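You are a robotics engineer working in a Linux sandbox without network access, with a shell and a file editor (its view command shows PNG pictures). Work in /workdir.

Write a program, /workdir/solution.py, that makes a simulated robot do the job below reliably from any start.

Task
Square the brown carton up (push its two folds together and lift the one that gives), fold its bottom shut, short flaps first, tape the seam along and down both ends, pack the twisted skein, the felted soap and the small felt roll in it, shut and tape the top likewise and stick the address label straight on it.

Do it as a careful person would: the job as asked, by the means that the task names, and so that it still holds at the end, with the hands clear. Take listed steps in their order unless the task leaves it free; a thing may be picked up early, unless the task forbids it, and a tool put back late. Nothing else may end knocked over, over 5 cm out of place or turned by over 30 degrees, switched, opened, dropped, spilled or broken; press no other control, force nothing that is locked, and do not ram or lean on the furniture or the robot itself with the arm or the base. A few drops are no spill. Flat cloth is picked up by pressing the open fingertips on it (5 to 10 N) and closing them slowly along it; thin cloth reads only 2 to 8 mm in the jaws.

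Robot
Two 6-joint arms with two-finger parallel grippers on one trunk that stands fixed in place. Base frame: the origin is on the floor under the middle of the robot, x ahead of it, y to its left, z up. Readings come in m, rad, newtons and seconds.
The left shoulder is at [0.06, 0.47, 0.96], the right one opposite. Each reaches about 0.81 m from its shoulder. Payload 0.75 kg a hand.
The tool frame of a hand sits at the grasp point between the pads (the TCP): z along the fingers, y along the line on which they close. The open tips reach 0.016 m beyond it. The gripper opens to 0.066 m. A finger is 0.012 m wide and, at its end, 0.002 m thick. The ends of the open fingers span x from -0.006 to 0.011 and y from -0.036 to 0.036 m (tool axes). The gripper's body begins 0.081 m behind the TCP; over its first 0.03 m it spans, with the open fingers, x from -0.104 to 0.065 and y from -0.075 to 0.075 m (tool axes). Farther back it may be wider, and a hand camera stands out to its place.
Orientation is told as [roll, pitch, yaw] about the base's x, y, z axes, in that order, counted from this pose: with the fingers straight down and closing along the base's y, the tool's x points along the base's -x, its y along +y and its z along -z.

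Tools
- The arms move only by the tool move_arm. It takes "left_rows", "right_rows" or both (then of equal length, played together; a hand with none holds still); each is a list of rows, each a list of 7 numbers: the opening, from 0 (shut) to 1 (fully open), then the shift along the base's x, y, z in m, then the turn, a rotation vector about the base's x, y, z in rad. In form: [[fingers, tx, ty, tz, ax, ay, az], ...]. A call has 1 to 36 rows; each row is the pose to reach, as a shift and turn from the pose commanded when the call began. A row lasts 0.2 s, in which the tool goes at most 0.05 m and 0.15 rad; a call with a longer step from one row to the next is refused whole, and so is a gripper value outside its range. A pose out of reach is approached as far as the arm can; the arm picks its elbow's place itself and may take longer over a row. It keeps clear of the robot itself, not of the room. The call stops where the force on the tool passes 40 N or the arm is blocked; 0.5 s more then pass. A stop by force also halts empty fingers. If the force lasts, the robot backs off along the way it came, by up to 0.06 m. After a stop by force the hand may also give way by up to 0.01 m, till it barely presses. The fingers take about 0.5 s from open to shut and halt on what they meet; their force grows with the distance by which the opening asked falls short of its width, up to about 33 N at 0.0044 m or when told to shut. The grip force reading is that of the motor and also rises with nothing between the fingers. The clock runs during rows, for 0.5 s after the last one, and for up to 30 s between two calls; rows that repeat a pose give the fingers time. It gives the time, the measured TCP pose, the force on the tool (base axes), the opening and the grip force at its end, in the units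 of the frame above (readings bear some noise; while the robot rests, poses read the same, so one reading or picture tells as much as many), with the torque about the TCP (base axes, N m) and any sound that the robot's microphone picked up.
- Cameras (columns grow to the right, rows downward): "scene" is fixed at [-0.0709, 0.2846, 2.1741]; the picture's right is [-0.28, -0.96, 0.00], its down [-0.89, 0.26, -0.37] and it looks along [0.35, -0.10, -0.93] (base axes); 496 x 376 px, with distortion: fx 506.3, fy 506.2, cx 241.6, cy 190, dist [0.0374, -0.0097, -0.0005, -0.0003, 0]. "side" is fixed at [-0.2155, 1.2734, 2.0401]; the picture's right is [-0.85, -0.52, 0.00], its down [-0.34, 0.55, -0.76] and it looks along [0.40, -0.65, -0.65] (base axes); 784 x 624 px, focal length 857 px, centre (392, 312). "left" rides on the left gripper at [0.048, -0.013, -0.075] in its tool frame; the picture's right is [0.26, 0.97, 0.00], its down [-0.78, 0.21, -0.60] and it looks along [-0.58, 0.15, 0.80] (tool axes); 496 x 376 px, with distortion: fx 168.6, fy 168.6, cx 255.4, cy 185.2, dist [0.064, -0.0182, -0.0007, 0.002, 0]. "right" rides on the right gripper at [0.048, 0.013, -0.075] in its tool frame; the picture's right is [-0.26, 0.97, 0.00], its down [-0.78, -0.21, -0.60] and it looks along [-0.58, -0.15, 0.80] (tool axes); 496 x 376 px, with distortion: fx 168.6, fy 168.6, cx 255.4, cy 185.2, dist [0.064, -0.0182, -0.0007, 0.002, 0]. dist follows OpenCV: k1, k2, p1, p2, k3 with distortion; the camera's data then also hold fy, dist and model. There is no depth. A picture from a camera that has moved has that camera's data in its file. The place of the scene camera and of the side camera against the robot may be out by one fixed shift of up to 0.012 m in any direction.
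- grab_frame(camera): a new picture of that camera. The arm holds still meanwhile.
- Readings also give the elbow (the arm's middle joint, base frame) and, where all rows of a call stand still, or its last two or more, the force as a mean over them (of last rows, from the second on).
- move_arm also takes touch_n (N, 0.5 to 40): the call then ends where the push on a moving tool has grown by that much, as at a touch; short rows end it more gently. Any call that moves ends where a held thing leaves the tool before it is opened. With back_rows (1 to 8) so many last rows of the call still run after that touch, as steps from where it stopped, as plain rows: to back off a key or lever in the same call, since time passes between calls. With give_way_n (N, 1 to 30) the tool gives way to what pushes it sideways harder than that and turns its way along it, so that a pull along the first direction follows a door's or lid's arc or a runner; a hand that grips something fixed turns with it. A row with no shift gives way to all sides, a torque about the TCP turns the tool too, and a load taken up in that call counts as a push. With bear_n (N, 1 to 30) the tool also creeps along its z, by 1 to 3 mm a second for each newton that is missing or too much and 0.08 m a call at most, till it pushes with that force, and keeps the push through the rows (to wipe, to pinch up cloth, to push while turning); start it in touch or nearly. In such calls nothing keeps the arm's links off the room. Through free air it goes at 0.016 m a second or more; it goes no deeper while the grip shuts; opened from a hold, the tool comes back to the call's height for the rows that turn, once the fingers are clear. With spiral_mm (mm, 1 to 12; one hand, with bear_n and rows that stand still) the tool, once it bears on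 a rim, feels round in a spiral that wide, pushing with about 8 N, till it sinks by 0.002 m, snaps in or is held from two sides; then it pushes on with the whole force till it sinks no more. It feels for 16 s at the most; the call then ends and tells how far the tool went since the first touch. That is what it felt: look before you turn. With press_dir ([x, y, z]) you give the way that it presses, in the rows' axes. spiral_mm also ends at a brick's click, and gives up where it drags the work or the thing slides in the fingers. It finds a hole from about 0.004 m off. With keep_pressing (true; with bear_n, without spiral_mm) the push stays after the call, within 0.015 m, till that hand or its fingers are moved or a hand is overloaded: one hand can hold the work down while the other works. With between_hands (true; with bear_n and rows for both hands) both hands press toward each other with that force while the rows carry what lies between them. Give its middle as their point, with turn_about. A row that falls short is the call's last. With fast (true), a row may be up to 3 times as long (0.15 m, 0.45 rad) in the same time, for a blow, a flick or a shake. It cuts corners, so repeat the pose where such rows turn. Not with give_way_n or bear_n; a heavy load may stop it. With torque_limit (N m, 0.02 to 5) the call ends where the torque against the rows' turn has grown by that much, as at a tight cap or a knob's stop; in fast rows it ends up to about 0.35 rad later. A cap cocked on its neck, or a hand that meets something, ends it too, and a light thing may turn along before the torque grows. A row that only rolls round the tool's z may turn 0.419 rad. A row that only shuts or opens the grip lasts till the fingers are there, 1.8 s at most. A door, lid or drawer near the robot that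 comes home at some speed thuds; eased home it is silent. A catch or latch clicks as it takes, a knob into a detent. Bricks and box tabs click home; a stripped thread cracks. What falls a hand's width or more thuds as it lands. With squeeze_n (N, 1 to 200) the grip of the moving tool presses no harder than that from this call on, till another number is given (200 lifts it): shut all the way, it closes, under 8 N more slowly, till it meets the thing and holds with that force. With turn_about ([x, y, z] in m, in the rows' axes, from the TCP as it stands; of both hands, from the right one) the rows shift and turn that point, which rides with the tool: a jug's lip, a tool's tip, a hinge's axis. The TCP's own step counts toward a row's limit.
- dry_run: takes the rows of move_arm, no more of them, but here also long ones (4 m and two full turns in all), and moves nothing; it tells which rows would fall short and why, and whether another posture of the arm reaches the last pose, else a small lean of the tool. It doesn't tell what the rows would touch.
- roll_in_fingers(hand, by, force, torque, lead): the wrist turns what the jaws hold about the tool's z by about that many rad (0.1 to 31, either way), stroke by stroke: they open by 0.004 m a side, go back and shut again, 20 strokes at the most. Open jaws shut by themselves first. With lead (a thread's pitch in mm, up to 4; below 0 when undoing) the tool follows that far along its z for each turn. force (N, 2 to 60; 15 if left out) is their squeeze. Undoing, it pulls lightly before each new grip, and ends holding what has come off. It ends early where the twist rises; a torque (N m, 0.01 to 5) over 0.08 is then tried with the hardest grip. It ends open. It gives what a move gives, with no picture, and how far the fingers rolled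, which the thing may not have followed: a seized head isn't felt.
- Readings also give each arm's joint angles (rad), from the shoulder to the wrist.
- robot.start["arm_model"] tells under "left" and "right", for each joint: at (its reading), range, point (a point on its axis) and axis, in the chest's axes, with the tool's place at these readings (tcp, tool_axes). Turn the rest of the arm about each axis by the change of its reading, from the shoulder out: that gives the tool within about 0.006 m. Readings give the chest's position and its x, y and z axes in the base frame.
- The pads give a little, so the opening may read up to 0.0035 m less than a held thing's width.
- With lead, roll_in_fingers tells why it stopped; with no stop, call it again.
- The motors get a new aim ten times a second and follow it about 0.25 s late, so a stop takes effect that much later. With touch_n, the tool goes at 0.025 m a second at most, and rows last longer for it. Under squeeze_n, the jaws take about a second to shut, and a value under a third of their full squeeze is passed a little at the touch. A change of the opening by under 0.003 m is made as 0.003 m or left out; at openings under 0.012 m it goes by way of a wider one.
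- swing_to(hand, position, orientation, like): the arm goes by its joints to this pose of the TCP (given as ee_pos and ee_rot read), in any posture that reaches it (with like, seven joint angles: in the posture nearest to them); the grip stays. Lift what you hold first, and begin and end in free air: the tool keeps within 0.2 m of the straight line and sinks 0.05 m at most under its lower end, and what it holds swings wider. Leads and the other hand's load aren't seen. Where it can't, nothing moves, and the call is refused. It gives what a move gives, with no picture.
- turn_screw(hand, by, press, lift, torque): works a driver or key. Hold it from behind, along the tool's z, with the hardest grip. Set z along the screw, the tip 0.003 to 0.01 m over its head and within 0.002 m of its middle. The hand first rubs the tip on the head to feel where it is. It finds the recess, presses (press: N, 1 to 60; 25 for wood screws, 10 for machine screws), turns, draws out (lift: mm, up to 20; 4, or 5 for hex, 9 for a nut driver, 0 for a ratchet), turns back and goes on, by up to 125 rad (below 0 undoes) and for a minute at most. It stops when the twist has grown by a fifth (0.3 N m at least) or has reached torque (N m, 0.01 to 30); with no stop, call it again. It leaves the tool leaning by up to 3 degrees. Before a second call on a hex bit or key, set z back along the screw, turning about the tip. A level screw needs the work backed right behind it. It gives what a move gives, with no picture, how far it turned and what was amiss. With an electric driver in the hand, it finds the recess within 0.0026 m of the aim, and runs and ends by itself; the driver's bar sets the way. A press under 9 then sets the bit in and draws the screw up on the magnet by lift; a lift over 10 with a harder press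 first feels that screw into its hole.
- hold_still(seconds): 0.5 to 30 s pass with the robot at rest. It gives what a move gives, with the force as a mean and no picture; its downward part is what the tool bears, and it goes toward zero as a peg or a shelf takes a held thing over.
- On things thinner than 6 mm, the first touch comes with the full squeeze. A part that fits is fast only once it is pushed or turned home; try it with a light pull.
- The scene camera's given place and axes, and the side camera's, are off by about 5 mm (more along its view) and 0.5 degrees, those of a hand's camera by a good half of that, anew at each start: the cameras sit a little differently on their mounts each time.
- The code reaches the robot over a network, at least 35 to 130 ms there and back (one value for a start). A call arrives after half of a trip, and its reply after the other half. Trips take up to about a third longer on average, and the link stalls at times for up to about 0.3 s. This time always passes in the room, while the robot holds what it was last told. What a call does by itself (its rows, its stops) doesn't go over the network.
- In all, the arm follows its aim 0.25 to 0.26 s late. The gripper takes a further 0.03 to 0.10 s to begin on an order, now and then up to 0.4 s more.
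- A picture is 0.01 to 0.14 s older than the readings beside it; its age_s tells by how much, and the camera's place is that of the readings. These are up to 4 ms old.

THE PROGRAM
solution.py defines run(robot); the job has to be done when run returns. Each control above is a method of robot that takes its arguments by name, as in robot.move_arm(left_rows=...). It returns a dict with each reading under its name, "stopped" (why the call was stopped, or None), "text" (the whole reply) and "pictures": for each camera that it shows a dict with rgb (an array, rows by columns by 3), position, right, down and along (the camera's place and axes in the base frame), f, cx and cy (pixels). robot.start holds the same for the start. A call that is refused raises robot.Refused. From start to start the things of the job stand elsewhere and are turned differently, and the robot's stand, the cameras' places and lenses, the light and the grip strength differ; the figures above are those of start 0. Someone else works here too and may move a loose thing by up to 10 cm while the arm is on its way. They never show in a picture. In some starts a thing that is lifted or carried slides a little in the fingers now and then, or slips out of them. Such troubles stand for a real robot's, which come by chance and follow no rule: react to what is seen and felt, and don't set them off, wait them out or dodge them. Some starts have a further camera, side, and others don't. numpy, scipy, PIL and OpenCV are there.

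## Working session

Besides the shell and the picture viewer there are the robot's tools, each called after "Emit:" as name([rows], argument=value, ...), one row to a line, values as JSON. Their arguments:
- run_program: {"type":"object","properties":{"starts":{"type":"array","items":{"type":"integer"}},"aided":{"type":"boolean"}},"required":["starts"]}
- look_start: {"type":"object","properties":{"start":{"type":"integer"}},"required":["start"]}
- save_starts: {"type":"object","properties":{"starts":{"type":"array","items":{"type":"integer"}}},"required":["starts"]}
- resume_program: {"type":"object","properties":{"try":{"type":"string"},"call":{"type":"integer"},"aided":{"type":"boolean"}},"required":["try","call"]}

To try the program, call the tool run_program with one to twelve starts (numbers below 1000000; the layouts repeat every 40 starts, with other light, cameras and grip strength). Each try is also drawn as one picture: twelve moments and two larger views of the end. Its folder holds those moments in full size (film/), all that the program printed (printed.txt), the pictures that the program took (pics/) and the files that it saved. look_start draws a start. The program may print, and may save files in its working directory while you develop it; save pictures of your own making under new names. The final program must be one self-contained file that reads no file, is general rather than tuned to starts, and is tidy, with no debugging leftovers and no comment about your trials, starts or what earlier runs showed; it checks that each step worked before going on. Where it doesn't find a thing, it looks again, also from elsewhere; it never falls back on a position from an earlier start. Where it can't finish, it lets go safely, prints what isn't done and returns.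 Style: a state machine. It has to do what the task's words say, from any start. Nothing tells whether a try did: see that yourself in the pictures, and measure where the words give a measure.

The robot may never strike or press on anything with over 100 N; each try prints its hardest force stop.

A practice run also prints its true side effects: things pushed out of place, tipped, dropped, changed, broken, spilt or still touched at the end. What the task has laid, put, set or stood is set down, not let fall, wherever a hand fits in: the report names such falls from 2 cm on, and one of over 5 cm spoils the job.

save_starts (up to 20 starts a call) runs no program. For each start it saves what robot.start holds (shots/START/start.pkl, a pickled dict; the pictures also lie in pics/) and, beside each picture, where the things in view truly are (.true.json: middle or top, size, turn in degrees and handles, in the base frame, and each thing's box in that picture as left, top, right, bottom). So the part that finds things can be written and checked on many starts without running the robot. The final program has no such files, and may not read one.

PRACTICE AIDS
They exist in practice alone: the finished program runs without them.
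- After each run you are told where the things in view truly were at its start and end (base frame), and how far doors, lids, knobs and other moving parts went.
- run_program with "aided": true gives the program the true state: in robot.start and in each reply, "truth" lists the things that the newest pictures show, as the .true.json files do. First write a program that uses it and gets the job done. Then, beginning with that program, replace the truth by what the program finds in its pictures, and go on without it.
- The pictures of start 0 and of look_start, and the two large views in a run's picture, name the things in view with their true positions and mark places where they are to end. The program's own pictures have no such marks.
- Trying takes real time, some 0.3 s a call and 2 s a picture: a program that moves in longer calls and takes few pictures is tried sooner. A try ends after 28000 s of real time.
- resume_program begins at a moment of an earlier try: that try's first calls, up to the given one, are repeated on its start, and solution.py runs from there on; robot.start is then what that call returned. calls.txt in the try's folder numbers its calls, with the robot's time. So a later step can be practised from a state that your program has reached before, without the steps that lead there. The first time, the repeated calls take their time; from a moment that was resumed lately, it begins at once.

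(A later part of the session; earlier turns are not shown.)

```bash
cd /workdir; cat dev/src/c_job.py
```

```text
# ---------------------------------------------------------------- the job

SEAM = -27.0
GUN_WEIGHT = 3.5 * Z
# The roller's way from the far wall to the cut, in stretches: toward the far end, up from the top, pitch of the gun,
# push toward the far end and push down.
TAPING = [[(0.15, -0.055, -92, 0, 0)],
          [(0.125, -0.06, -93, 0, 0), (0.119, -0.06, -93, -7, 0)],
          [(0.119, -0.03, -95, -7, 0), (0.119, -0.01, -100, -7, 0)],
          [(0.119, 0.004, -108, -7, 0), (0.115, 0.016, -114, -4, 0), (0.095, 0.014, -116, 0, 2.5)],
          [(0.067, 0.012, -116, 0, 7.5)],
          [(0.03, 0.012, -110, 0, 7.5)],
          [(0.0, 0.012, -110, 0, 7.5), (-0.03, 0.012, -115, 0, 7.5)],
          [(-0.06, 0.012, -125, 0, 7.5), (-0.08, 0.012, -135, 0, 7.5)],
          [(-0.1, 0.012, -148, 0, 7.5), (-0.122, 0.008, -152, 0, 2.5)],
          [(-0.119, -0.005, -152, 6, 0), (-0.119, -0.03, -152, 6, 0)],
          [(-0.119, -0.07, -152, 6, 0)],
          [(-0.12, -0.06, -143, 5, 0), (-0.124, -0.06, -128, 5, 0), (-0.15, -0.06, -128, 0, 0)]]
ITEMS = ("skein", "roll", "soap")
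SIZES = {"skein": (0.15, 0.038, 0.037), "roll": (0.13, 0.037, 0.038), "soap": (0.082, 0.054, 0.032)}
# Where the left hand looks from at first (x, y, z, heading, tilt, roll); the right hand mirrors it.
SURVEY = [(0.30, 0.42, 1.02, 0, 15, 0), (0.33, 0.45, 0.98, -50, 30, 0), (0.34, 0.33, 1.0, -60, 45, 50),
          (0.33, 0.22, 0.98, -30, 20, 90), (0.28, 0.18, 1.0, -20, 35, 0), (0.32, 0.17, 0.96, -50, 40, -60),
          (0.30, 0.20, 1.0, 20, 35, -40), (0.33, 0.30, 0.97, 40, 25, 0), (0.27, 0.33, 1.03, -15, 45, 0),
          (0.2, 0.27, 1.04, -10, 20, 0)]


def apart(a, b):
    """How far two places (x, y, yaw) differ, with a turn counted 0.1 m from its middle."""
    return norm(np.subtract(a[:2], b[:2])) + 0.1 * abs(math.radians(wrap(a[2] - b[2], 180)))


def footprint(name, place):
    """The blocks that a thing fills."""
    parts = {"gun": [((0.04, 0.0085), (0.104, 0.104, 0.058)), ((-0.09, -0.018), (0.13, 0.024, 0.046)), ((0.12, -0.035), (0.07, 0.06, 0.054))],
             "label": [((0.026, 0), (0.13, 0.12, 0.075))]}.get(name) or [((0, 0), SIZES[name])]
    return [block(level(place) + rot(Z, place[2]) @ vec(*middle, size[2] / 2), place[2], size) for middle, size in parts]


def lying(place, opening):
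    """The carton that lies on a long wall at a place, with the short walls raised by an angle."""
    return Carton("lying", *(place + 0.072 * cos(opening) * heading(place[2])), opening - 90)


class Job:
    """A state machine: each state does one step, checks it and names the next state."""

    def __init__(self, robot):
        self.hands = Hands(robot)
        self.L, self.R, self.eyes = self.hands.L, self.hands.R, Eyes(self.hands)
        self.go, self.solid = self.hands.go, self.hands.solid
        self.places, self.flat, self.opening, self.carton, self.front = {}, None, 0, None, 0.2
        self.visits = collections.Counter()

    # ------------------------------------------------------------ looking

    def lookout(self, arm, target, bearing=105, rise=42, away=0.27):
        """A pose from which the hand's camera has a target clear of the fingers."""
        toward = bearing * arm.side
        return target + away * (cos(rise) * heading(toward) + sin(rise) * Z), lean(toward + 180, 78 - rise), 1, NONE

    def note(self, name, place):
        self.places[name], self.solid[name] = place, footprint(name, place)

    def locate(self, name, arm):
        """Find a thing anew: from where the hand is, else from other sides. Tells whether it lay as it was thought to."""
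        old, views = self.places[name], [self.eyes.look(arm), self.eyes.look()]
        for bearing in (None, 130, 175, 90):
            if bearing:
                self.hands.travel({arm: self.lookout(arm, level(old), -bearing, 55, 0.3)})
                views = views[-2:] + [self.eyes.look(arm), self.eyes.look()]
            place, score = spot(name, views, old, 0.25 if bearing else 0.13)
            if score > 0.45:
                self.note(name, place)
                return not bearing and apart(old, place) < 0.015
        raise Trouble(f"the {name} is not to be seen")

    def reach_for(self, arm, name, options, way_for):
        """Travel to the start of the best way to a thing and make sure that it still lies there; gives that way."""
        for _ in range(4):
            chosen = self.hands.enter(arm, options, way_for, [name])
            if self.locate(name, arm):
                break
        return way_for(*chosen)

    def watch(self, *arms, doubt=(24, 24, 24, 24)):
        """Find the carton anew; these arms are free to go and look."""
        for bearing, span in ((105, 0.03), (135, 0.13), (80, 0.13)):
            if arms:
                self.hands.travel({arm: self.lookout(arm, self.carton.middle, bearing) for arm in arms})
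            numbers, share = self.carton.fit(self.eyes.look_all(), span, doubt)
            if share > 0.64:
                self.carton.numbers = numbers
                self.solid["carton"] = self.carton.blocks()
                return
        raise Trouble("the carton does not show as it should")

    def watch_lying(self, wide=0.132):
        """Find the lying carton anew, flat or opened by some angle; tells whether it shows."""
        views = self.eyes.look_all()

        def find(place, angle, span):
            if angle < 5:
                return *find_flat(views, place, span, min(40, 8 + 230 * span)), 0
            numbers, share = lying(place, angle).fit(views, span, np.zeros(4))
            return numbers[:3] + 0.072 * sin(numbers[3]) * heading(numbers[2]), share, 90 + numbers[3]

        others = sorted((a for a in (0, 12, 26, 42, 58, 74, 88) if abs(a - self.opening) > 5), key=lambda a: abs(a - self.opening))
        for angle, span in [(self.opening, 0.024), (self.opening, wide)] + [(a, wide) for a in others]:
            place, share, angle = find(self.flat, angle, span)
            if share > 0.6:
                place, share, angle = find(place, angle, 0.006)
            if share > 0.72:
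                self.flat, self.opening, self.carton = place, angle, lying(place, angle)
                self.solid["carton"] = self.carton.blocks() if angle else []
                return True
        return False

    def lies_still(self):
        place, opening = self.flat, self.opening
        return self.watch_lying() and apart(place, self.flat) < 0.008 and abs(opening - self.opening) < 6

    def inspect_lying(self):
        """Look at the lying carton with both hands, and name the step that it is ready for."""
        middle = level(self.flat, TABLE + 0.07 * sin(self.opening)) + 0.07 * cos(self.opening) * heading(self.flat[2])
        for bearing, away, wide in ((125, 0.27, 0.132), (100, 0.33, 0.25)):
            self.hands.travel({arm: self.lookout(arm, middle, bearing, away=away) for arm in (self.L, self.R)})
            if self.watch_lying(wide):
                return "make_room" if self.opening < 14 else "flatten" if self.opening < 72 else "stand_up"
        raise Trouble("the lying carton is not to be seen")

    def survey(self):
        """Look round with both hands, calibrate on what is seen and find the things."""
        self.solid["back"], views = [between((0.5, -1, 0), (1, 1, 1.04))], []
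        for x, y, z, toward, tilt, roll in SURVEY:
            self.hands.travel({arm: (vec(x, y * arm.side, z), lean(toward * arm.side, tilt, roll * arm.side), 1)
                               for arm in (self.L, self.R)})
            views += [self.eyes.look(self.L), self.eyes.look(self.R)]
        views.append(self.eyes.look())
        self.flat, share = self.eyes.calibrate(views)
        if share < 0.55:
            return "survey"
        self.front = table_front(views)
        self.solid["back"] = [between((self.front + 0.35, -0.02, 0), (1, 0.7, 1.04)), between((self.front + 0.49, -1, 0), (1, 1, 1.1))]
        for name in PARTS:
            side = 1 if name in ITEMS else -1
            place, score = spot(name, [v for v in views if not v.arm or v.arm.side == side], (self.front + 0.2, 0.36 * side), 0.3)
            if score < 0.4:
                return "survey"
            self.note(name, place)
        return "make_room"

    # ------------------------------------------------------------ squaring the carton

    def berth(self, yaw, wish):
        """A place for the standing carton at the table's front, as near to the y wished for as other things allow."""
        x = max(0.36, self.front + 0.03 + 0.05 * abs(cos(yaw)) + 0.025 * abs(sin(yaw)))
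        rim = np.array([rot(Z, yaw) @ vec(a, b, 0.03) for a in np.linspace(-0.105, 0.105, 5) for b in (-0.07, 0, 0.07)])
        things = [b for name in ITEMS for b in self.solid.get(name, [])]

        def cost(y):
            balls = np.column_stack([rim + vec(x, y, TABLE), np.full(len(rim), 0.045)])
            return abs(y - wish) + 8 * overlap(balls, self.solid["gun"]) + 5 * overlap(balls, things)

        return vec(x, min(np.arange(-0.08, 0.12, 0.005), key=cost), yaw)

    def crowding(self, place, fingers=True):
        """How much the flat carton, and the fingers at its folds, would run into other things at this place."""
        spots = [(x, y, 0.012) for x in (-0.097, -0.04, 0.18, 0.237) for y in np.linspace(-0.113, 0.113, 7)]
        spots += [(-0.128, y, 0.022) for y in (-0.02, 0.02)] * fingers + [(0.272, y, 0.024) for y in (-0.01, 0.01)] * fingers
        balls = np.array([(*(level(place, TABLE + 0.019) + rot(Z, place[2]) @ vec(x, y, 0)), radius) for x, y, radius in spots])
        return overlap(balls, self.solid["gun"]) + 0.5 * overlap(balls, [b for name in ITEMS for b in self.solid[name]])

    def make_room(self):
        """Slide the flat carton to where both hands get at its folds."""
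        def cost(place):
            fold = level(place) + 0.26 * heading(place[2])
            return (10 * self.crowding(place) + 3 * max(0.0, abs(place[0] - x - 0.01) - 0.02) + max(0.0, abs(place[1] - 0.12) - 0.04)
                    + 4 * max(0.0, norm(fold - level(self.R.shoulder)) - 0.58) + 0.004 * max(0.0, abs(place[2] + 86) - 8)
                    + 0.3 * apart(place, self.flat) + 5 * self.crowding((place + self.flat) / 2, False))

        x, start = max(0.37, self.front + 0.07), self.flat
        goal = min((vec(x + dx, start[1] + dy, yaw) for dx in (-0.015, 0, 0.02, 0.04)
                    for dy in np.arange(-0.1, 0.061, 0.01) for yaw in range(-102, -69, 6)), key=cost)
        if cost(start) < cost(goal) + 0.07 * self.visits["make_room"]:
            return "square"

        def drag(along, toward, tilt):
            R, places = lean(toward, tilt), [start + (goal - start) * k for k in (0, 0.5, 1)]
            way = [tip_at(level(p, TABLE + 0.007) + along * heading(p[2]), rot(Z, p[2] - start[2]) @ R, 1,
                          4 * units(level(p - start, 0)) - 6 * Z) for p in places]
            return [(way[0][0] + 0.06 * Z, R, 1, NONE)] + way + [(way[-1][0] + 0.1 * Z, way[-1][1], 1, NONE)]

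        options = {arm: [(5 * abs(along - 0.07) + 0.02 * tilt, along, azimuth(level(start) + along * heading(start[2]) - arm.shoulder), tilt)
                         for along in (-0.03, 0.02, 0.07, 0.12, 0.17) for tilt in (0, 6, 12)] for arm in (self.L, self.R)}
        arm = min(options, key=lambda arm: self.hands.choose(arm, options[arm], drag)[2])
        way = drag(*self.hands.enter(arm, options[arm], drag))
        if self.lies_still():
            self.go({arm: way[1:-1]}, step=0.01)
            self.go({arm: (arm.p + 0.08 * Z, None, None, NONE)})
            self.flat = goal
        return "inspect_lying"

    def square(self):
        """Push the two folds together, lift the right one, and bend the walls well over so that they spring back square."""
        L, R, yaw = self.L, self.R, self.flat[2]
        e, shift = heading(yaw), np.clip(self.flat[1] - 0.05, 0.05, 0.12)
        left, right = level(self.flat) - 0.128 * e, level(self.flat) + 0.268 * e

        def both(up, inward=0.0, force=0.0):
            return {L: tip_at(left + inward * e + up * Z, lean(yaw, 4), 0.6, force * e),
                    R: tip_at(right - inward * e + up * Z, lean(yaw + 180, 14), 0, -force * e)}

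        def lifted(angles, effort=1.0):
            ways = {L: [], R: []}
            for angle in angles:
                slide, force = ramp(angle, 30, 90, 0, 1), effort * np.interp(angle, [0, 10, 30, 60, 90], [17, 15, 10, 7, 6])
                arc = SHORT * ((cos(angle) - 1) * e + sin(angle) * Z)
                ways[L].append(tip_at(left + slide * (shift * e + 0.008 * Z), lean(yaw, ramp(angle, 14, 85, 4, 52)), None, force * e))
                ways[R].append(tip_at(right + slide * (shift * e - 0.025 * Z) + arc, lean(yaw + 180, ramp(angle, 40, 90, 14, 0)), None, -force * e))
            return ways

        def over(angle, force):
            return tip_at(top + 0.125 * (cos(angle) * e + (sin(angle) - 1) * Z),
                          lean(yaw + 160, ramp(angle, 100, 140, 0, 25), -20), None, force * (-4 * e - 10 * Z))

        self.hands.travel({arm: (p, axes, 1) for arm, (p, axes, *_) in both(0.09).items()})
        if not self.lies_still():
            return "inspect_lying"
        self.go(both(0.015), step=0.02, free=True)
        self.hands.settle(L, R, within=0.003)
        self.go(both(-0.006), step=0.005)
        left[2], right[2] = L.tip[2] + 0.0028, R.tip[2] + 0.003
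        self.go(both(0.0), step=0.005)
        self.hands.creep(both(0.0, 0.018), 4)
        self.go(both(0.0, 0.02, 2), step=0.005)
        left, right = L.tip, R.tip
        self.go(lifted([0]), step=0.005)
        span = norm(L.tip - R.tip)
        self.go(lifted([2, 4, 6, 8, 10, 14, 18, 22, 26, 30]), step=0.006)
        if not 0.004 < span - norm(L.tip - R.tip) < 0.03:
            self.go(lifted([20, 10, 4], 0.4), step=0.01)
            self.go({arm: [(arm.p + k * 0.02 * e + 0.005 * Z, None, None, NONE), (arm.p + k * 0.04 * e + 0.09 * Z,)]
                     for arm, k in ((L, -1), (R, 1))})
            return "inspect_lying"
        self.go(lifted(range(40, 91, 10)), step=0.01)
        self.flat, self.opening, top = self.flat + shift * e, 84, R.tip - 0.004 * Z
        self.go({R: tip_at(top, R.aim[1], None, -5 * e - 10 * Z)}, step=0.005)
        self.go({L: [tip_at(L.tip + 0.05 * Z - 0.03 * e, L.aim[1], None, NONE), tip_at(left + 0.19 * Z - 0.1 * e, lean(yaw, 13))]})
        self.go({R: [over(angle, ramp(angle, 90, 120, 1, 0.3)) for angle in range(95, 151, 5)]}, step=0.01)
        self.go({R: [over(angle, 0) for angle in range(150, 99, -10)] + [(top + 0.06 * Z,), (top + 0.1 * Z + 0.02 * e,)]}, step=0.02)
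        self.solid["carton"] = lying(self.flat, self.opening).blocks()
        return "inspect_lying"

    def flatten(self):
        """Press a carton that is only ajar flat again, to begin anew."""
        e, axes = heading(self.flat[2]), lean(self.flat[2] + 180, 10)
        way = [tip_at(level(self.flat, TABLE + 0.004) + (0.05 + SHORT * cos(angle)) * e + SHORT * sin(angle) * Z, axes, 1, -5 * Z)
               for angle in np.linspace(self.opening, 0, 8)]
        self.hands.travel({self.R: (way[0][0] + 0.04 * Z, axes, 1)})
        self.go({self.R: way + [(way[-1][0] + 0.1 * Z, axes, 1, NONE)]}, step=0.015)
        self.opening = 8
        return "inspect_lying"

    # ------------------------------------------------------------ holding the carton by a flap

    def pinch_pose(self, flap, angle, along, tilt, roll, radius=0.05):
        """The pose with a flap between the fingers; they lean by tilt in its plane."""
        _, run, inward, up = self.carton.crease(flap)
        axes = np.column_stack([run, np.cross(up, run), up]) @ lean(0, tilt, roll)
        return self.carton.on_flap(flap, angle, radius) + along * run, rot(np.cross(up, inward), angle) @ axes

    def pinch(self, arm, flap, options, onward=lambda p, R, *more: []):
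        """Take hold of a flap. Options: dislike, along, tilt, roll and what more the way onward needs. Gives that way."""
        def way(along, tilt, roll, *more):
            p, R = self.pinch_pose(flap, self.carton.flaps[flap], along, tilt, roll)
            off = self.pinch_pose(flap, self.carton.flaps[flap], along, tilt, roll, 0.11)[0]
            poses = [(off - 0.02 * R[:, 2], R, 1, NONE), (p, R)] + onward(p, R, *more)
            return poses + [self.withdrawn(*poses[-1])]

        for _ in range(3):
            chosen = self.hands.enter(arm, options, way)
            poses = way(*chosen)
            self.go({arm: poses[1]}, step=0.015)
            self.hands.jaws([arm], 0)
            if 0.001 < arm.width < 0.009:
                arm.holds = "carton"
                return poses[2:-1], *chosen[3:]
            self.let_go(arm)
            self.watch(arm, doubt=(48,) * 4)
        raise Trouble("a flap does not let itself be taken")

    @staticmethod
    def withdrawn(p, R):
        return p - 0.035 * R[:, 2] + 0.025 * Z, R

    def let_go(self, *arms):
        self.hands.jaws(arms, 1, NONE)
        self.go({arm: self.withdrawn(*arm.aim) for arm in arms})

    def swing(self, p, R, after, heights):
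        """The way of a hand that holds the carton while this turns into another pose; heights are those of its middle."""
        start, axis = self.carton, rotvec(after.attitude @ self.carton.attitude.T)
        way = []
        for k, height in zip(np.linspace(0, 1, len(heights)), heights):
            Q = rot(Z, start.yaw + k * (after.yaw - start.yaw)) @ turn(k * axis) @ rot(Z, -start.yaw)
            way.append((level(start.middle + k * (after.middle - start.middle), TABLE + height) + Q @ (p - start.middle), Q @ R))
        return way

    def set_down(self, arm, way, after):
        self.go({arm: way[:-1]}, step=0.025)
        self.go({arm: (*way[-1], None, -2 * Z)}, step=0.01)
        self.carton, self.solid["carton"] = after, after.blocks()

    def carry(self, arm, place):
        """Slide the carton, which this hand holds, to a place."""
        after = Carton(self.carton.pose, *place)
        after.numbers[3:] = self.carton.numbers[3:]
        lift = self.carton.lift
        self.set_down(arm, self.swing(*arm.aim, after, (lift + 0.004, lift + 0.01, lift + 0.01, lift + 0.01, lift + 0.008, lift)), after)

    def stand_up(self):
        """Take a short bottom flap and stand the carton on its other end."""
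        goals = {yaw: Carton("bottom up", *self.berth(yaw, 0.03), self.carton.numbers[3]) for yaw in (-85, -70, -55)}

        def onward(p, R, yaw):
            return self.swing(p, R, goals[yaw], (0.074, 0.13, 0.17, 0.18, 0.185, 0.175, 0.16, 0.1215))

        options = [(0.01 * abs(tilt - 45) + 0.01 * abs(yaw + 85) + 5 * abs(along + 0.015), along, tilt, roll, yaw)
                   for along in (-0.015, -0.04) for tilt in (30, 45, 55) for roll in (0, 180) for yaw in goals]
        way, yaw = self.pinch(self.L, NEAR, options, onward)
        self.set_down(self.L, way, goals[yaw])
        self.let_go(self.L)
        self.watch(self.L, self.R)
        return "fold_far"

    # ------------------------------------------------------------ shutting an end

    def hold(self, arm, along, place):
        """Take the right long flap toward one end, raise it upright, slide the carton to a place, and press it down."""
        carton, after = self.carton, Carton(self.carton.pose, *place)

        def onward(p, axes, *grasp):
            raised = [self.pinch_pose(RIGHT, angle, *grasp) for angle in np.linspace(carton.flaps[RIGHT], 0, 4)]
            return raised + self.swing(*raised[-1], after, [after.lift] * 3)

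        grasps = [(along, -np.sign(along) * tilt, roll) for tilt in (0, 10, 20, 30, 42) for roll in (0, 180)]
        way, *_ = self.pinch(arm, RIGHT, [(0.02 * abs(abs(grasp[1]) - 20), *grasp, *grasp) for grasp in grasps], onward)
        self.go({arm: [(*pose, None, -2 * Z) for pose in way[:4]]}, step=0.012)
        carton.flaps[RIGHT] = 0
        if apart(after.numbers, carton.numbers) > 0.025:
            self.carry(arm, place)
        self.go({arm: (None, None, None, -4 * Z)})
        self.watch(self.hands.other(arm))

    def fold_far(self):
        """Crease the far flap so that it stays down; with the right wall held, the push also brings the walls square."""
        L, R = self.L, self.R
        self.hold(L, 0.055, self.berth(-80, 0.02))
        carton = self.carton
        seam, left = heading(carton.yaw), heading(carton.yaw + 90)
        corner = level(carton.crease(RIGHT)[0], carton.crease(FAR)[0][2]) + 0.107 * seam
        outside = np.dot(carton.on_flap(FAR, min(0.0, carton.flaps[FAR]), 0.05) - corner, seam) + 0.035
        lever = np.clip(-0.0065 * carton.numbers[3], 0.05, 0.1)

        def fold(tilt):
            path = ((-outside - 0.01, lever, 0.11), (-outside, lever, 0.05), (0, lever, 0.05), (0.024, lever, 0.044),
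                    (0.042, lever, 0.026), (0.046, lever, 0), (0.046, lever, -0.006), (0.042, 0.1, -0.008), (0.042, 0.1, -0.028))
            return [tip_at(corner + (0.036 - inside) * seam + across * left + z * Z, lean(carton.yaw + 90, tilt), 1)
                    for inside, across, z in path]

        way = fold(*self.hands.enter(R, [(0.02 * tilt, tilt) for tilt in (6, 12, 18, 26)], fold, ["carton"]))
        self.go({R: way[1]}, free=True)
        self.go({R: way[2:]}, step=0.01)
        self.go({R: [(R.aim[0] + 0.002 * seam, None, grip) for grip in (0.8, 0.6, 0.4, 0.2)]})
        self.hands.jaws([R], 0)
        self.hands.jaws([R], 1)
        self.go({R: (R.aim[0] + 0.13 * Z - 0.02 * left,)}, step=0.02)
        carton.numbers[:4], carton.flaps[FAR] = (*(corner - 0.107 * seam + 0.072 * left)[:2], carton.yaw, 0), 92
        self.let_go(L)
        self.watch(L, R, doubt=(48, 24, 24, 24))
        return "fold_near" if carton.flaps[FAR] > 80 else "fold_far"

    def fold_near(self):
        """One finger of the left hand folds the near flap and keeps it down; the other one backs the left wall."""
        L, R = self.L, self.R
        self.hold(R, -0.025, self.berth(SEAM, 0.015))
        carton = self.carton
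        seam, left, axes = heading(carton.yaw), heading(carton.yaw + 90), lean(carton.yaw, 35)
        angles = np.linspace(min(0.0, carton.flaps[NEAR]), 102, 9)
        way = [tip_at(carton.on_flap(NEAR, angle, 0.05, 0.003) + 0.077 * left, axes, 1, 2.5 * (cos(angle) * seam - sin(angle) * Z))
               for angle in angles]
        self.hands.travel({L: (way[0][0] + 0.04 * Z - 0.05 * seam, axes, 1)})
        self.go({L: (way[0][0] - 0.03 * seam,)}, free=True)
        self.go({L: way + [(way[-1][0] - 0.033 * (1 - grip) * left, None, grip) for grip in (0.85, 0.7, 0.55, 0.44)],
                 R: [(None, None, None, -2 * cos(angle) * seam - 4 * Z) for angle in (*angles, 90)]}, step=0.01)
        carton.flaps[NEAR] = 100
        self.let_go(R)
        self.watch(R, doubt=(24, 24, 100, 24))
        return "fold_right"

    def fold_right(self):
        """Fold the right long flap over the short ones, pushing against the left hand."""
        L, R, carton = self.L, self.R, self.carton
        inward, angles = carton.crease(RIGHT)[2], np.linspace(min(0.0, carton.flaps[RIGHT]), 90, 10)

        def push(tilt, roll):
            axes = lean(azimuth(inward), tilt, roll)
            shift = -0.045 * heading(carton.yaw) - 0.034 * axes[:, 1] * np.sign(axes[2, 1])
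            arc = [tip_at(carton.on_flap(RIGHT, angle, ramp(angle, 45, 90, 0.056, 0.045), 0.004) + shift, axes, 1,
                          5 * cos(angle) * inward - np.interp(angle, [0, 45, 90], [2, 5, 12]) * Z) for angle in angles]
            return [(arc[0][0] - 0.05 * inward + 0.02 * Z, axes, 1), (arc[0][0] - 0.03 * inward, axes)] + arc

        way = push(*self.hands.enter(R, [(0.0, 45, roll) for roll in (90, -90)], push))
        self.go({R: way[1]}, free=True)
        self.go({R: way[2:], L: [(None, None, None, -4.5 * cos(angle) * inward - 2.5 * Z) for angle in angles]}, step=0.012)
        carton.flaps[RIGHT] = 90
        return "fold_left"

    def fold_left(self):
        """Fold the left long flap, and hold both long flaps down with the left hand."""
        L, R, carton = self.L, self.R, self.carton
        inward, axes = carton.crease(LEFT)[2], lean(carton.yaw, 35)

        def straddle(angle):
            grip = ramp(angle, 30, 90, 1, 0.6)
            point = carton.on_flap(LEFT, angle, ramp(angle, 0, 90, 0.055, 0.048), 0.0025) - 0.065 * heading(carton.yaw)
            return tip_at(point + 0.033 * grip * inward, axes, grip,
                          ramp(angle, 0, 20, 0, 6) * cos(angle) * inward - np.interp(angle, [0, 60, 90], [0, 6, 16]) * Z)

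        self.go({L: [(L.aim[0] + 0.025 * Z - 0.004 * inward, None, None, NONE), (L.aim[0] + 0.05 * Z - 0.006 * inward, axes, 1)]}, step=0.015)
        self.go({L: [straddle(angle) for angle in (0, 10, 20, 30, 45, 55, 65, 75, 85, 90)]}, step=0.01)
        self.go({R: [(R.p + 0.03 * Z, None, None, NONE), (R.p + 0.08 * Z + 0.06 * inward,)]})
        carton.flaps[:] = 90
        self.watch(R, doubt=(0, 24, 0, 24))
        return "take_gun"

    # ------------------------------------------------------------ taping

    def take_gun(self):
        """Take the tape gun by its handle. It sags in the fingers till the handle rests on the hand."""
        R = self.R

        def grasp():
            place = self.places["gun"]
            p, axes = level(place, TABLE + 0.029) + rot(Z, place[2]) @ HANDLE, lean(place[2], 35, 180)
            return [(p + 0.13 * Z, axes, 1, NONE), (p + 0.04 * Z, axes), (p, axes)]

        way = self.reach_for(R, "gun", [(0.0,)], grasp)
        self.go({R: way[1]}, free=True)
        self.go({R: way[2]}, step=0.012)
        self.hands.jaws([R], 0)
        if not 0.018 < R.width < 0.026:
            self.let_go(R)
            return "take_gun"
        self.gun_home, R.holds = self.places["gun"], "gun"
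        del self.solid["gun"]
        self.go({R: (*way[0][:2], None, GUN_WEIGHT)}, step=0.015)
        return "tape"

    def seat_gun(self):
        """Look how the gun sits in the right hand."""
        (origin, axes), share = find_held_gun(self.eyes.look(self.R), self.R.p, self.R.R)
        if share < 0.55:
            raise Trouble("the tape gun is not in the hand")
        self.gun = origin + axes @ ROLLER, axes
        self.R.load = np.array([(*(origin + axes @ part), radius) for part, radius in
                                ((HUB, 0.058), (ROLLER - 0.02 * X, 0.035), (HANDLE - 0.09 * X, 0.018))])

    def gun_pose(self, x, z, pitch, forward=0.0, down=0.0):
        seam, (roller, seat) = heading(self.carton.yaw), self.gun
        nose, side = sin(pitch) * Z - cos(pitch) * seam, np.cross(seam, Z)
        axes = np.column_stack([nose, np.cross(side, nose), side]) @ seat.T
        return self.carton.top + x * seam + z * Z - axes @ roller, axes, None, GUN_WEIGHT + forward * seam - down * Z

    def roll_tape(self, stretches):
        for stretch in stretches:
            self.seat_gun()
            self.go({self.R: [self.gun_pose(*point) for point in stretch]}, step=0.007)
            self.R.steer(heading(self.carton.yaw + 90), self.gun[0])

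    def steady(self):
        """Press the shut carton down with the left hand, beside the seam."""
        inward = self.carton.crease(LEFT)[2]

        def press(roll):
            point, axes = self.carton.top - 0.047 * inward + 0.015 * heading(self.carton.yaw), lean(azimuth(inward), 45, roll)
            return [tip_at(point + 0.05 * Z - 0.02 * inward, axes, 0, NONE), tip_at(point + 0.012 * Z, axes), tip_at(point, axes, 0, -12 * Z)]

        way = press(*self.hands.enter(self.L, [(0.0, roll) for roll in (90, -90)], press))
        self.go({self.L: way[1]}, free=True)
        self.go({self.L: way[2]}, step=0.006)

    def tape(self):
        """Roll tape up the far wall, along the seam and down the near wall, and cut it. Half way the left hand steps aside."""
        L, R, left = self.L, self.R, heading(self.carton.yaw + 90)
        self.seat_gun()
        self.hands.travel({R: self.gun_pose(0.15, 0.05, -90)})
        self.hands.heard.clear()
        self.roll_tape(TAPING[:6])
        self.go({L: [(L.p + 0.04 * Z, None, None, NONE), (L.p + 0.05 * Z + 0.1 * left,)]}, step=0.02)
        self.steady()
        self.roll_tape(TAPING[6:])
        self.go({R: self.gun_pose(-0.16, 0.06, -120)}, step=0.02)
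        self.go({L: [(L.p + 0.03 * Z, None, None, NONE), (L.p + 0.06 * Z + 0.08 * left, None, 1)]}, step=0.02)
        return "put_gun"
```

```bash
cd /workdir; cat dev/src/b_eyes.py
```

```text
# ---------------------------------------------------------------- pictures

CARD = vec(170, 136, 99)
# Lowest and highest hue, saturation and brightness, once the carton has been made to look like CARD.
COLOURS = {"purple": ((240, 0.22, 30), (325, 1, 300)), "pink": ((335, 0.3, 120), (376, 1, 400)),
           "green": ((80, 0.28, 45), (140, 1, 300)), "teal": ((152, 0.34, 55), (200, 1, 300)),
           "orange": ((15, 0.58, 50), (42, 1, 400)), "white": ((0, 0, 150), (360, 0.17, 600))}
# Parts of things: colour, height, middle, half sizes, corner radius, and half the width of a paper band round it.
PARTS = {"skein": [("purple", 0.018, (0, 0), (0.075, 0.018), 0.016, 0.018)],
         "roll": [("green", 0.019, (0, 0), (0.065, 0.019), 0.004, 0.018)],
         "soap": [("pink", 0.016, (0, 0), (0.041, 0.027), 0.018, 0.012)],
         "gun": [("teal", 0.054, (0.04, 0.0085), (0.037, 0.037), 0.037, 0), ("teal", 0.029, (-0.093, -0.018), (0.06, 0.012), 0.004, 0)],
         "label": [("white", 0.075, (0, 0), (0.057, 0.038), 0, 0)]}


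class View:
    """One picture, with the place of its camera."""

    def __init__(self, picture, camera, arm=None, gain=1.0):
        self.rgb, self.camera, self.arm, self.gain = np.ascontiguousarray(picture["rgb"]), camera, arm, gain
        self.given = np.array(picture["position"], float), np.column_stack([picture[k] for k in ("right", "down", "along")])
        self.K = np.array([[picture["f"], 0, picture["cx"]], [0, picture.get("fy", picture["f"]), picture["cy"]], [0, 0, 1]])
        self.dist = np.array(picture.get("dist", np.zeros(5)), float)
        if arm:
            self.raw, self.model = arm.raw, arm.fk(arm.raw[2])[:2]
        smooth = cv2.GaussianBlur(self.rgb.astype(np.float32), (0, 0), 0.8)
        self.log = np.log(smooth + 10)
        bright, dull = smooth.max(axis=2), smooth.min(axis=2)
        grey = ((bright < 115) & (bright - dull < 0.18 * bright + 5)).astype(np.uint8)
        self.robot = cv2.dilate(cv2.morphologyEx(grey, cv2.MORPH_OPEN, np.ones((4, 4))), np.ones((5, 5)))
        self.position, self.axes = self.given
        self.responses = {}

    def place(self, mount):
        """Correct the camera's place for its mount (turn, shift) and for the offsets of the arm that bears it."""
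        position, axes = self.given
        position, axes = position + axes @ mount[3:], axes @ turn(mount[:3])
        if self.arm:
            (p, _, q), (p0, R0) = self.raw, self.model
            p1, R1 = self.arm.pose(q + self.arm.offset)
            position, axes = p + p1 - p0 + R1 @ R0.T @ (position - p), R1 @ R0.T @ axes
        self.position, self.axes = position, axes
        return self

    def project(self, points):
        local = (points - self.position) @ self.axes
        depth = np.maximum(local[..., 2], 1e-6)
        x, y = local[..., 0] / depth, local[..., 1] / depth
        k1, k2, p1, p2, k3 = self.dist
        r2 = np.minimum(x * x + y * y, 4.0)
        scale = 1 + r2 * (k1 + r2 * (k2 + r2 * k3))
        u = (x * scale + 2 * p1 * x * y + p2 * (r2 + 2 * x * x)) * self.K[0, 0] + self.K[0, 2]
        v = (y * scale + 2 * p2 * x * y + p1 * (r2 + 2 * y * y)) * self.K[1, 1] + self.K[1, 2]
        return np.where((r2 < 4.0)[..., None], np.stack([u, v], axis=-1), -1e3)

    def bearings(self, pixels):
        """Directions in the camera's own axes."""
        flat = cv2.undistortPoints(np.asarray(pixels, float).reshape(-1, 1, 2), self.K, self.dist)[:, 0]
        return units(np.column_stack([flat, np.ones(len(flat))]))

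    def on_plane(self, pixels, z):
        rays = self.bearings(pixels) @ self.axes.T
        return self.position + rays * ((z - self.position[2]) / np.minimum(rays[:, 2:], -1e-3))

    @staticmethod
    def at(image, pixels, outside=0):
        column, row = np.rint(pixels[..., 0]).astype(int), np.rint(pixels[..., 1]).astype(int)
        inside = (column > 1) & (row > 1) & (column < image.shape[1] - 2) & (row < image.shape[0] - 2)
        values = image[row * inside, column * inside]
        values[~inside] = outside
        return values

    def clear(self, pixels):
        return self.at(self.robot, pixels, 1) == 0

    def mask(self, colour):
        """Which pixels have this colour; dark print counts as part of white paper."""
        hsv = cv2.cvtColor((cv2.GaussianBlur(self.rgb, (0, 0), 0.6) * self.gain).astype(np.float32), cv2.COLOR_RGB2HSV)
        low, high = COLOURS[colour]
        hsv[..., 0] = (hsv[..., 0] - low[0]) % 360 + low[0]
        mask = ((hsv >= low) & (hsv <= high)).all(axis=2).astype(np.uint8)
        if colour == "white":
            cv2.drawContours(mask, cv2.findContours(mask, cv2.RETR_EXTERNAL, cv2.CHAIN_APPROX_SIMPLE)[0], -1, 1, -1)
        return mask

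    def shows(self, colour, points):
        """1 where points have this colour, -1 where they have another, 0 where they can't be seen."""
        pixels = self.project(points)
        return np.where(self.at(self.mask(colour), pixels) > 0, 1.0, -1.0 * self.clear(pixels))

    def sees(self, points, panels):
        """Which points no panel (corner and two sides) hides."""
        seen = np.ones(len(points), bool)
        away = np.linalg.norm(points - self.position, axis=1)
        for corner, a, b in panels:
            inverse = np.linalg.inv(np.column_stack([a, b, np.cross(a, b)]))
            eye, ray = inverse @ (self.position - corner), (points - self.position) @ inverse.T
            k = -eye[2] / np.where(np.abs(ray[:, 2]) < 1e-9, 1e-9, ray[:, 2])
            hit = eye[:2] + k[:, None] * ray[:, :2]
            seen &= ~((k > 0) & ((1 - k) * away > 0.008) & (np.abs(hit - 0.5) < 0.51).all(axis=1))
        return seen

    def across(self, points, tangents):
        """Pixels of points on edges, and the directions across these edges."""
        pixels = self.project(points)
        along = units(self.project(points + 0.001 * tangents) - pixels)
        return pixels, along[..., ::-1] * [1, -1]

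    def edges(self, shape, window):
        """For the shape's points that show an edge within the window: their numbers and the planes that hold the edges."""
        points, tangents, panels = shape
        pixels, normals = self.across(points, tangents)
        which = np.flatnonzero(self.clear(pixels) & self.sees(points, panels))
        if not len(which):
            return which, np.zeros((0, 3)), 0
        pixels, normals = pixels[which], normals[which]
        width = np.clip(window * self.K[0, 0] / np.linalg.norm(points[which] - self.position, axis=1), 1.2, 9.0)[:, None]
        steps = np.arange(-16, 16.1, 0.5)
        line = (pixels[:, None] + steps[:, None] * normals[:, None]).astype(np.float32)
        profile = cv2.remap(self.log, line[..., 0], line[..., 1], cv2.INTER_LINEAR, borderMode=cv2.BORDER_REPLICATE)
        slope = np.linalg.norm(np.gradient(profile, axis=1), axis=2) * self.clear(line)
        weight = np.minimum(slope, 0.12) * np.exp(-0.5 * (steps / width) ** 2)
        found = weight.max(axis=1) > 0.018
        off = (weight ** 4 @ steps) / ((weight ** 4).sum(axis=1) + 1e-20)
        spot, along = pixels + off[:, None] * normals, normals[:, ::-1] * [1, -1]
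        return which[found], units(np.cross(self.bearings(spot), self.bearings(spot + along)))[found], len(which)

    def gaps(self, points, planes):
        """How far points lie off the planes of their edges, in units of the expected error."""
        local = (points - self.position) @ self.axes
        return (local * planes).sum(axis=1) / (0.0008 + 0.3 * np.linalg.norm(local, axis=1) / self.K[0, 0])

    def response(self, spread):
        """For six directions, how much of an edge lies within so many pixels, over what is usual around."""
        if spread in self.responses:
            return self.responses[spread]
        gx, gy = (cv2.Sobel(self.log, -1, *order, scale=0.125) for order in ((1, 0), (0, 1)))
        slopes = [np.linalg.norm(gx * cos(a) + gy * sin(a), axis=2) for a in range(0, 180, 30)]
        size = 2 * int(spread) + 1
        maps = []
        for k, slope in enumerate(slopes):
            edge = np.clip((slope - slopes[k - 3] - 0.008) / 0.05, 0, 1) * (self.robot == 0)
            edge = cv2.GaussianBlur(cv2.dilate(edge.astype(np.float32), np.ones((size, size))), (0, 0), 0.5 + 0.5 * spread)
            maps.append((edge - cv2.blur(edge, (8 * size + 9,) * 2)) * (self.robot == 0))
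        return self.responses.setdefault(spread, np.stack(maps, axis=-1))

    def match(self, response, points, tangents):
        """The response at points on edges."""
        pixels, normals = self.across(points, tangents)
        bins = np.rint(np.arctan2(normals[..., 1], normals[..., 0]) / math.radians(30)).astype(int) % 6
        return np.take_along_axis(self.at(response, pixels), bins[..., None], axis=-1)[..., 0]


def soften(residuals, scale):
    """Residuals whose squares grow only slowly beyond the scale, so that strays count little."""
    return scale * np.sign(residuals) * np.sqrt(np.log1p((residuals / scale) ** 2))


def outline(lines, panels=()):
    """A shape: points along lines (start, end, number of points), their directions, and the panels that may hide them."""
    points = [a + np.outer((np.arange(n) + 0.5) / n, b - a) for a, b, n in lines]
    return np.vstack(points), np.vstack([np.tile(unit(b - a), (n, 1)) for a, b, n in lines]), list(panels)


def moved(shape, t, R):
    points, tangents, panels = shape
    return points @ R.T + t, tangents @ R.T, [(R @ c + t, R @ a, R @ b) for c, a, b in panels]


def placed(shape, x, y, yaw):
    return moved(shape, vec(x, y, TABLE), rot(Z, yaw))


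def search(shape, views, guess, span, turn_span, step):
    """The places (x, y, yaw) on the table around a guess where a shape meets most edges, the best first."""
    offsets = np.arange(-span, span + 1e-6, step)
    shifts = np.array([(dx, dy, 0) for dx in offsets for dy in offsets])
    yaws = guess[2] + np.arange(-turn_span, turn_span + 1e-6, 400 * step)
    scores = np.zeros((len(yaws), len(shifts)))
    for view in views:
        response = view.response(min(4, int(0.6 * step * view.K[0, 0] / norm(view.position - level(guess)))))
        for k, yaw in enumerate(yaws):
            points, tangents, panels = placed(shape, *guess[:2], yaw)
            seen = np.flatnonzero(view.sees(points, panels))[::2]
            scores[k] += view.match(response, points[seen] + shifts[:, None], tangents[seen]).sum(axis=1)
    peaks = []
    for flat in np.argsort(-scores, axis=None)[:300]:
        k, i = divmod(flat, len(shifts))
        peak = vec(guess[0] + shifts[i, 0], guess[1] + shifts[i, 1], yaws[k])
        if all(norm((peak - other) * vec(1, 1, 0.002)) > 2.5 * step for other in peaks):
            peaks.append(peak)
    return peaks[:3]


def refine(shape_of, start, spread, views, windows=(0.007, 0.004, 0.003, 0.002)):
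    """Fit the numbers of a shape to the edges in the views. Also gives the share of its visible points that lie on one."""
    start, spread, y, share = np.array(start, float), np.array(spread, float), np.zeros(len(start)), 0.0
    for window in windows:
        shape = shape_of(start + y * spread)
        found = [view.edges(shape, window) for view in views]

        def gaps(y):
            points = shape_of(start + y * spread)[0]
            return np.concatenate([view.gaps(points[which], planes) for view, (which, planes, _) in zip(views, found)])

        y = least_squares(lambda y: np.r_[soften(gaps(y), 1.5), 2 * y], y, max_nfev=5).x
        share = (np.abs(gaps(y)) < 1.5).sum() / (sum(f[2] for f in found) + 20)
    return start + y * spread, share


def stencil(part, yaw, cell, size):
    """Weights on a grid: 1 on the turned part, -1 in a margin round it."""
    _, _, middle, half, radius, band = part
    steps = cell * np.arange(-size, size + 1)
    local = np.abs(np.stack(np.meshgrid(steps, steps, indexing="ij"), axis=-1) @ rot(Z, yaw)[:2, :2] - middle)
    out = local - half + radius
    gap = np.linalg.norm(np.maximum(out, 0), axis=2) + np.minimum(out.max(axis=2), 0) - radius
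    weight = np.interp(gap, [-0.004, 0.004, 0.009, 0.013], [1, -1, -1, 0])
    return (weight * (local[..., 0] >= band)).astype(np.float32)


def spot(name, views, guess, span):
    """The place (x, y, yaw) of a thing on the table within a span of a guess, by its colours; and how well it shows."""
    parts = PARTS[name]
    radius = max(norm(np.abs(part[2]) + part[3]) for part in parts) + 0.013
    place, yaws = vec(*guess[:2], 0), np.arange(-90, 90, 7.5)
    for cell, span in ((0.005, span), (0.002, 0.016)):
        size, reach = round(radius / cell), round(span / cell)
        steps = cell * np.arange(-size - reach, size + reach + 1)
        grid = np.stack(np.meshgrid(place[0] + steps, place[1] + steps, [TABLE], indexing="ij"), axis=-1)[:, :, 0]
        scores, whole = 0.0, 0.0
        for part in parts:
            shown = np.array([view.shows(part[0], grid + part[1] * Z) for view in views])
            seen = np.abs(shown).sum(axis=0)
            evidence = ((shown.sum(axis=0) + seen) / (2 * seen + 1e-6) - 0.3 * (seen > 0)).astype(np.float32)
            stencils = [stencil(part, place[2] + yaw, cell, size) for yaw in yaws]
            scores = scores + np.array([cv2.matchTemplate(evidence, s, cv2.TM_CCORR) for s in stencils])
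            whole += (stencils[0] * ((stencils[0] > 0) - 0.3)).sum()
        weight = np.maximum(0.0, scores - scores.max() + (1e-6 if cell > 0.002 else 0.04) * whole)
        shifts = steps[size:-size]
        place += [np.sum(weight * axis) / weight.sum() for axis in (shifts[:, None], shifts, yaws[:, None, None])]
        yaws = np.arange(-15, 15.1, 1.5)
    return place, scores.max() / whole


def flat_carton():
    """The flat carton about the middle of its lower long wall; x runs from its left fold to its right fold."""
    lines = [(vec(-0.105, -0.05, 0.004), vec(-0.105, 0.05, 0.004), 8), (vec(0.245, -0.05, 0.008), vec(0.245, 0.05, 0.008), 8)]
    for k in (1, -1):
        for (x0, y0), (x1, y1), z, n in (((-0.1, 0.1215), (0.03, 0.1215), 0.002, 10), ((0.04, 0.1215), (0.24, 0.1215), 0.011, 16),
                                         ((-0.1015, 0.055), (-0.1015, 0.115), 0.004, 6), ((0.035, 0.055), (0.035, 0.115), 0.01, 6),
                                         ((0.2415, 0.055), (0.2415, 0.115), 0.008, 6)):
            lines.append((vec(x0, k * y0, z), vec(x1, k * y1, z), n))
    return outline(lines)


def find_flat(views, guess, span, turn_span):
    """The place of the flat carton, and how well it shows."""
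    flat = flat_carton()
    best = sorted(views, key=lambda v: -v.clear(v.project(placed(flat, *guess)[0])).sum())[:5]
    return max((refine(lambda x: placed(flat, *x), peak, (0.02, 0.02, 5), views)
                for peak in search(flat, best, guess, span, turn_span, 0.012)), key=lambda fit: fit[1])


FAR, LEFT, NEAR, RIGHT = range(4)


class Carton:
    """The squared carton. Its numbers: x, y, heading of the far end, shear, and the angles of the upper flaps."""

    # How it is turned from standing, how high the middle of its walls lies and how far it reaches below that.
    POSES = {"lying": (rot(X, 90), 0.074, 0.1205), "bottom up": (np.eye(3), 0.1215, 0.1205),
             "on end": (rot(Y, -90), 0.109, 0.052), "upright": (np.eye(3), 0.052, 0.052)}

    def __init__(self, pose, x, y, yaw, shear=0.0):
        self.pose, self.numbers = pose, vec(x, y, yaw, shear, 0, 0, 0, 0)
        self.attitude, self.lift, self.foot = self.POSES[pose]

    @property
    def middle(self):
        return level(self.numbers, TABLE + self.lift)

    @property
    def top(self):
        return self.middle + 0.053 * Z

    @property
    def yaw(self):
        return self.numbers[2]

    @property
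    def flaps(self):
        return self.numbers[4:]

    @staticmethod
    def creases(shear):
        """For each flap: the middle of its crease, half the crease's run, and the direction into the carton."""
        end, across = (LONG / 2 + 0.002) * X, (SHORT / 2 + 0.002) * heading(90 + shear)
        return [(k * middle + (HIGH / 2 - lower) * Z, k * run, k * inward) for k in (1, -1)
                for middle, run, inward, lower in ((end, across, -heading(shear), 0.004), (across, end, -Y, 0.0))]

    def crease(self, flap):
        """The middle of a crease, its direction, the direction into the carton and that of the flap when it stands."""
        axes, (middle, run, inward) = rot(Z, self.yaw) @ self.attitude, self.creases(self.numbers[3])[flap]
        return self.middle + axes @ middle, axes @ unit(run), axes @ inward, axes @ Z

    def on_flap(self, flap, angle, radius, off=0.0):
        """A point so far from the crease and so far off the outer face."""
        middle, _, inward, up = self.crease(flap)
        return middle + (radius * sin(angle) - off * cos(angle)) * inward + (radius * cos(angle) + off * sin(angle)) * up

    def shape(self, numbers, only=None):
        """Its edges, or only those of one flap."""
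        lines, panels, creases = [], [], self.creases(numbers[3])
        for flap, (middle, run, inward) in enumerate(creases):
            angle, n = numbers[4 + flap], round(norm(run) / 0.008)
            out, half, foot = FLAP * (sin(angle) * inward + cos(angle) * Z), run - BOARD * unit(run), level(middle, -self.foot)
            panels += [(middle - half, 2 * half, out), (foot - run, 2 * run, middle - foot)]
            if only == flap or only is None and (flap % 2 or min(numbers[5], numbers[7]) < 75):
                lines += [(middle + out - half, middle + out + half, n)]
                lines += [(middle + k * half + 0.15 * out, middle + k * half + out, 5) for k in (1, -1)]
            if only is None:
                corner = foot + run * (-1) ** flap - 0.0012 * (inward + creases[(flap + 1) % 4][2])
                lines += [(foot - run - 0.0017 * inward, foot + run - 0.0017 * inward, n), (middle - half, middle + half, n // 2),
                          (corner, level(corner, HIGH / 2), round((self.foot + HIGH / 2) / 0.013))]
        lift = self.lift * (cos(numbers[3]) if self.pose == "lying" else 1.0)
        return placed(moved(outline(lines, panels), lift * Z, self.attitude), *numbers[:3])

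    def blocks(self):
        return [(c + (a + b) / 2, np.column_stack([unit(a), unit(b), unit(np.cross(a, b))]), vec(norm(a), norm(b), BOARD) / 2)
                for c, a, b in self.shape(self.numbers)[2]]

    def fit(self, views, span, doubt):
        """Its numbers as the views show them, and how well they show. doubt: how far each flap's angle may be out."""
        def scan(numbers, index, offsets, only):
            def score(offset):
                points, tangents, panels = self.shape(numbers + offset * np.eye(8)[index], only)
                return sum(v.match(v.response(1 if v.arm else 0), points, tangents)[v.sees(points, panels)].sum() for v in views)
            numbers[index] += max(offsets, key=score)

        fits, body = [], moved(self.shape(np.r_[0, 0, 0, self.numbers[3:]]), -TABLE * Z, np.eye(3))
        for peak in search(body, views, self.numbers[:3], span, 8 + 200 * span, 0.006 if span < 0.05 else 0.012):
            numbers = refine(self.shape, np.r_[peak, self.numbers[3:]], (0.02, 0.02, 8, 15) + (1,) * 4, views, (0.012, 0.008))[0]
            for flap in np.flatnonzero(doubt):
                scan(numbers, 4 + flap, np.arange(-doubt[flap], doubt[flap] + 1, 4.0), flap)
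            fits.append(refine(self.shape, numbers, (0.02, 0.02, 8, 10) + (8,) * 4, views, (0.005, 0.003, 0.002)))
        return max(fits, key=lambda fit: fit[1])


HANDLE, ROLLER, HUB = vec(-0.05, -0.018, 0), vec(0.1415, -0.0505, 0), vec(0.04, 0.0085, 0)


def find_held_gun(view, p, R):
    """The tape gun's origin and axes in the frame of the tool at p, R that holds it, and how well it shows."""
    lines = [(HUB + 0.024 * Z + r * heading(a - 4), HUB + 0.024 * Z + r * heading(a + 4), 1) for r in (0.037, 0.054) for a in range(0, 360, 8)]
    lines += [(vec(-0.11, v, 0.013), vec(-0.021, v, 0.013), 14) for v in (-0.0285, -0.0075)]
    shape = outline(lines + [(vec(-0.017, -0.025, 0.013), vec(-0.017, -0.011, 0.013), 6)])

    def seat(x):
        axes = lean(0, x[0], 180).T @ turn(np.radians([x[1], 0, x[2]]))
        return -axes @ (HANDLE + x[3:]), axes

    view.robot[:] = 0
    x, share = max((refine(lambda x: moved(moved(shape, *seat(x)), p, R), (tilt, 0, 0, 0, 0, 0), (8, 3, 3, 0.01, 0.003, 0.005),
                           [view], (0.01, 0.006, 0.004, 0.002, 0.0015)) for tilt in (25, 35, 45, 55)), key=lambda fit: fit[1])
    return seat(x), share


def matches(views):
    """Pairs of bearings to the same features: numbers of the two views and the bearing in each."""
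    sift, matcher, features, rows = cv2.SIFT_create(nfeatures=1200, contrastThreshold=0.02), cv2.BFMatcher(), [], []
    for view in views:
        grey = cv2.resize(cv2.cvtColor(view.rgb, cv2.COLOR_RGB2GRAY), None, fx=2, fy=2, interpolation=cv2.INTER_CUBIC)
        spots, codes = sift.detectAndCompute(grey, cv2.resize(1 - view.robot, None, fx=2, fy=2))
        features.append((view.bearings(np.array([s.pt for s in spots]) / 2 - 0.25), codes) if len(spots) > 10 else None)
    for i, j in itertools.combinations(range(len(views)), 2):
        if features[i] is None or features[j] is None:
            continue
        pairs = [a for a, b in matcher.knnMatch(features[i][1], features[j][1], k=2) if a.distance < 0.7 * b.distance]
        a, b = features[i][0][[m.queryIdx for m in pairs]], features[j][0][[m.trainIdx for m in pairs]]
        good = np.abs(np.cross(a @ views[i].axes.T, b @ views[j].axes.T) @ unit(views[j].position - views[i].position)) < 0.12
        if good.sum() >= 8:
            rows += [(i, j, *x, *y) for x, y in zip(a[good], b[good])][::1 + good.sum() // 50]
    return np.array(rows)


class Eyes:
    """Takes pictures and works out where the cameras and the hands truly are."""

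    def __init__(self, hands):
        self.hands = hands
        self.mounts = {camera: np.zeros(6) for camera in ("left", "right", "scene")}
        self.gains = dict.fromkeys(self.mounts, 1.0)

    def look(self, arm=None):
        camera = arm.name if arm else "scene"
        picture = self.hands.robot.grab_frame(camera=camera)["pictures"][camera]
        return View(picture, camera, arm, self.gains[camera]).place(self.mounts[camera])

    def look_all(self):
        return [self.look(self.hands.L), self.look(self.hands.R), self.look()]

    def calibrate(self, views):
        """Fit joint offsets, camera mounts and the flat carton's place to features and edges; gives that place."""
        arms, pairs, flat = (self.hands.L, self.hands.R), matches(views), flat_carton()
        first, second = pairs[:, 0].astype(int), pairs[:, 1].astype(int)
        per_arm = [0.02] * 3 + [0.07] * 3 + [0.004] * 3 + [0.005] * 3 + [0.003] * 3
        spread = np.array(per_arm * 2 + [0.01] * 3 + [0.012] * 3 + [0.05, 0.05, 10])
        base = np.zeros(len(spread))

        def apply(y):
            x = base + y * spread
            for arm, part in zip(arms, (x[:15], x[15:30])):
                arm.offset, arm.shift, self.mounts[arm.name] = part[:6], part[6:9], part[9:]
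            self.mounts["scene"] = x[30:36]
            for view in views:
                view.place(self.mounts[view.camera])
            return x[36:]

        def residuals(y, scale, found=None):
            points = placed(flat, *apply(y))[0]
            places, axes = np.array([v.position for v in views]), np.array([v.axes for v in views])
            a, b = np.einsum("nij,nj->ni", axes[first], pairs[:, 2:5]), np.einsum("nij,nj->ni", axes[second], pairs[:, 5:])
            na, nb = np.cross(places[second] - places[first], a), np.cross(places[second] - places[first], b)
            parts = [soften((na * b).sum(axis=1) / np.sqrt((na ** 2 + nb ** 2).sum(axis=1)) / 0.003, scale), 2 * y]
            if found:
                gaps = [v.gaps(points[which], planes) for v, (which, planes, _) in zip(views, found)]
                return np.concatenate(parts + [soften(np.concatenate(gaps), scale)])
            drift = [np.mean([v.position - v.given[0] for v in views if v.arm is arm], axis=0) / 0.002 for arm in arms]
            return np.concatenate(parts + drift)

        y = np.zeros(len(spread))
        for scale in (10, 3, 1.5):
            y = least_squares(residuals, y, args=(scale,), max_nfev=8).x
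        apply(y)
        base[36:], share = find_flat(views, (0.44, 0.12, -90), 0.24, 48)
        for window in (0.01, 0.006, 0.003, 0.002):
            shape = placed(flat, *apply(y))
            found = [view.edges(shape, window * (1.5 if view.arm is None else 1)) for view in views]
            y = least_squares(residuals, y, args=(1.5, found), max_nfev=5).x
        place = apply(y)
        for arm in arms:
            arm.correct()
            arm.adopt()
        self.balance(views, place)
        return place, share

    def balance(self, views, place):
        """Even out each camera's brightness and colour cast on the flat carton."""
        face = outline([(vec(-0.1, y, 0.008), vec(0.24, y, 0.008), 16) for y in (-0.09, -0.03, 0.03, 0.09)])
        points, seen = placed(face, *place)[0], {camera: [np.zeros((0, 3))] for camera in self.gains}
        for view in views:
            pixels = view.project(points)
            seen[view.camera].append(view.at(view.rgb, pixels)[view.clear(pixels)])
        for camera, colours in seen.items():
            if sum(map(len, colours)) > 10:
                self.gains[camera] = CARD / np.median(np.vstack(colours), axis=0)
        for view in views:
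            view.gain = self.gains[view.camera]


def table_front(views):
    """The x of the table's front edge."""
    xs = np.arange(0.16, 0.45, 0.003)
    points = np.array([[(x, y, TABLE) for y in np.arange(-0.4, 0.5, 0.015)] for x in xs])
    return xs[np.argmax(sum(view.match(view.response(1), points, Y).sum(axis=1) for view in views))]
```

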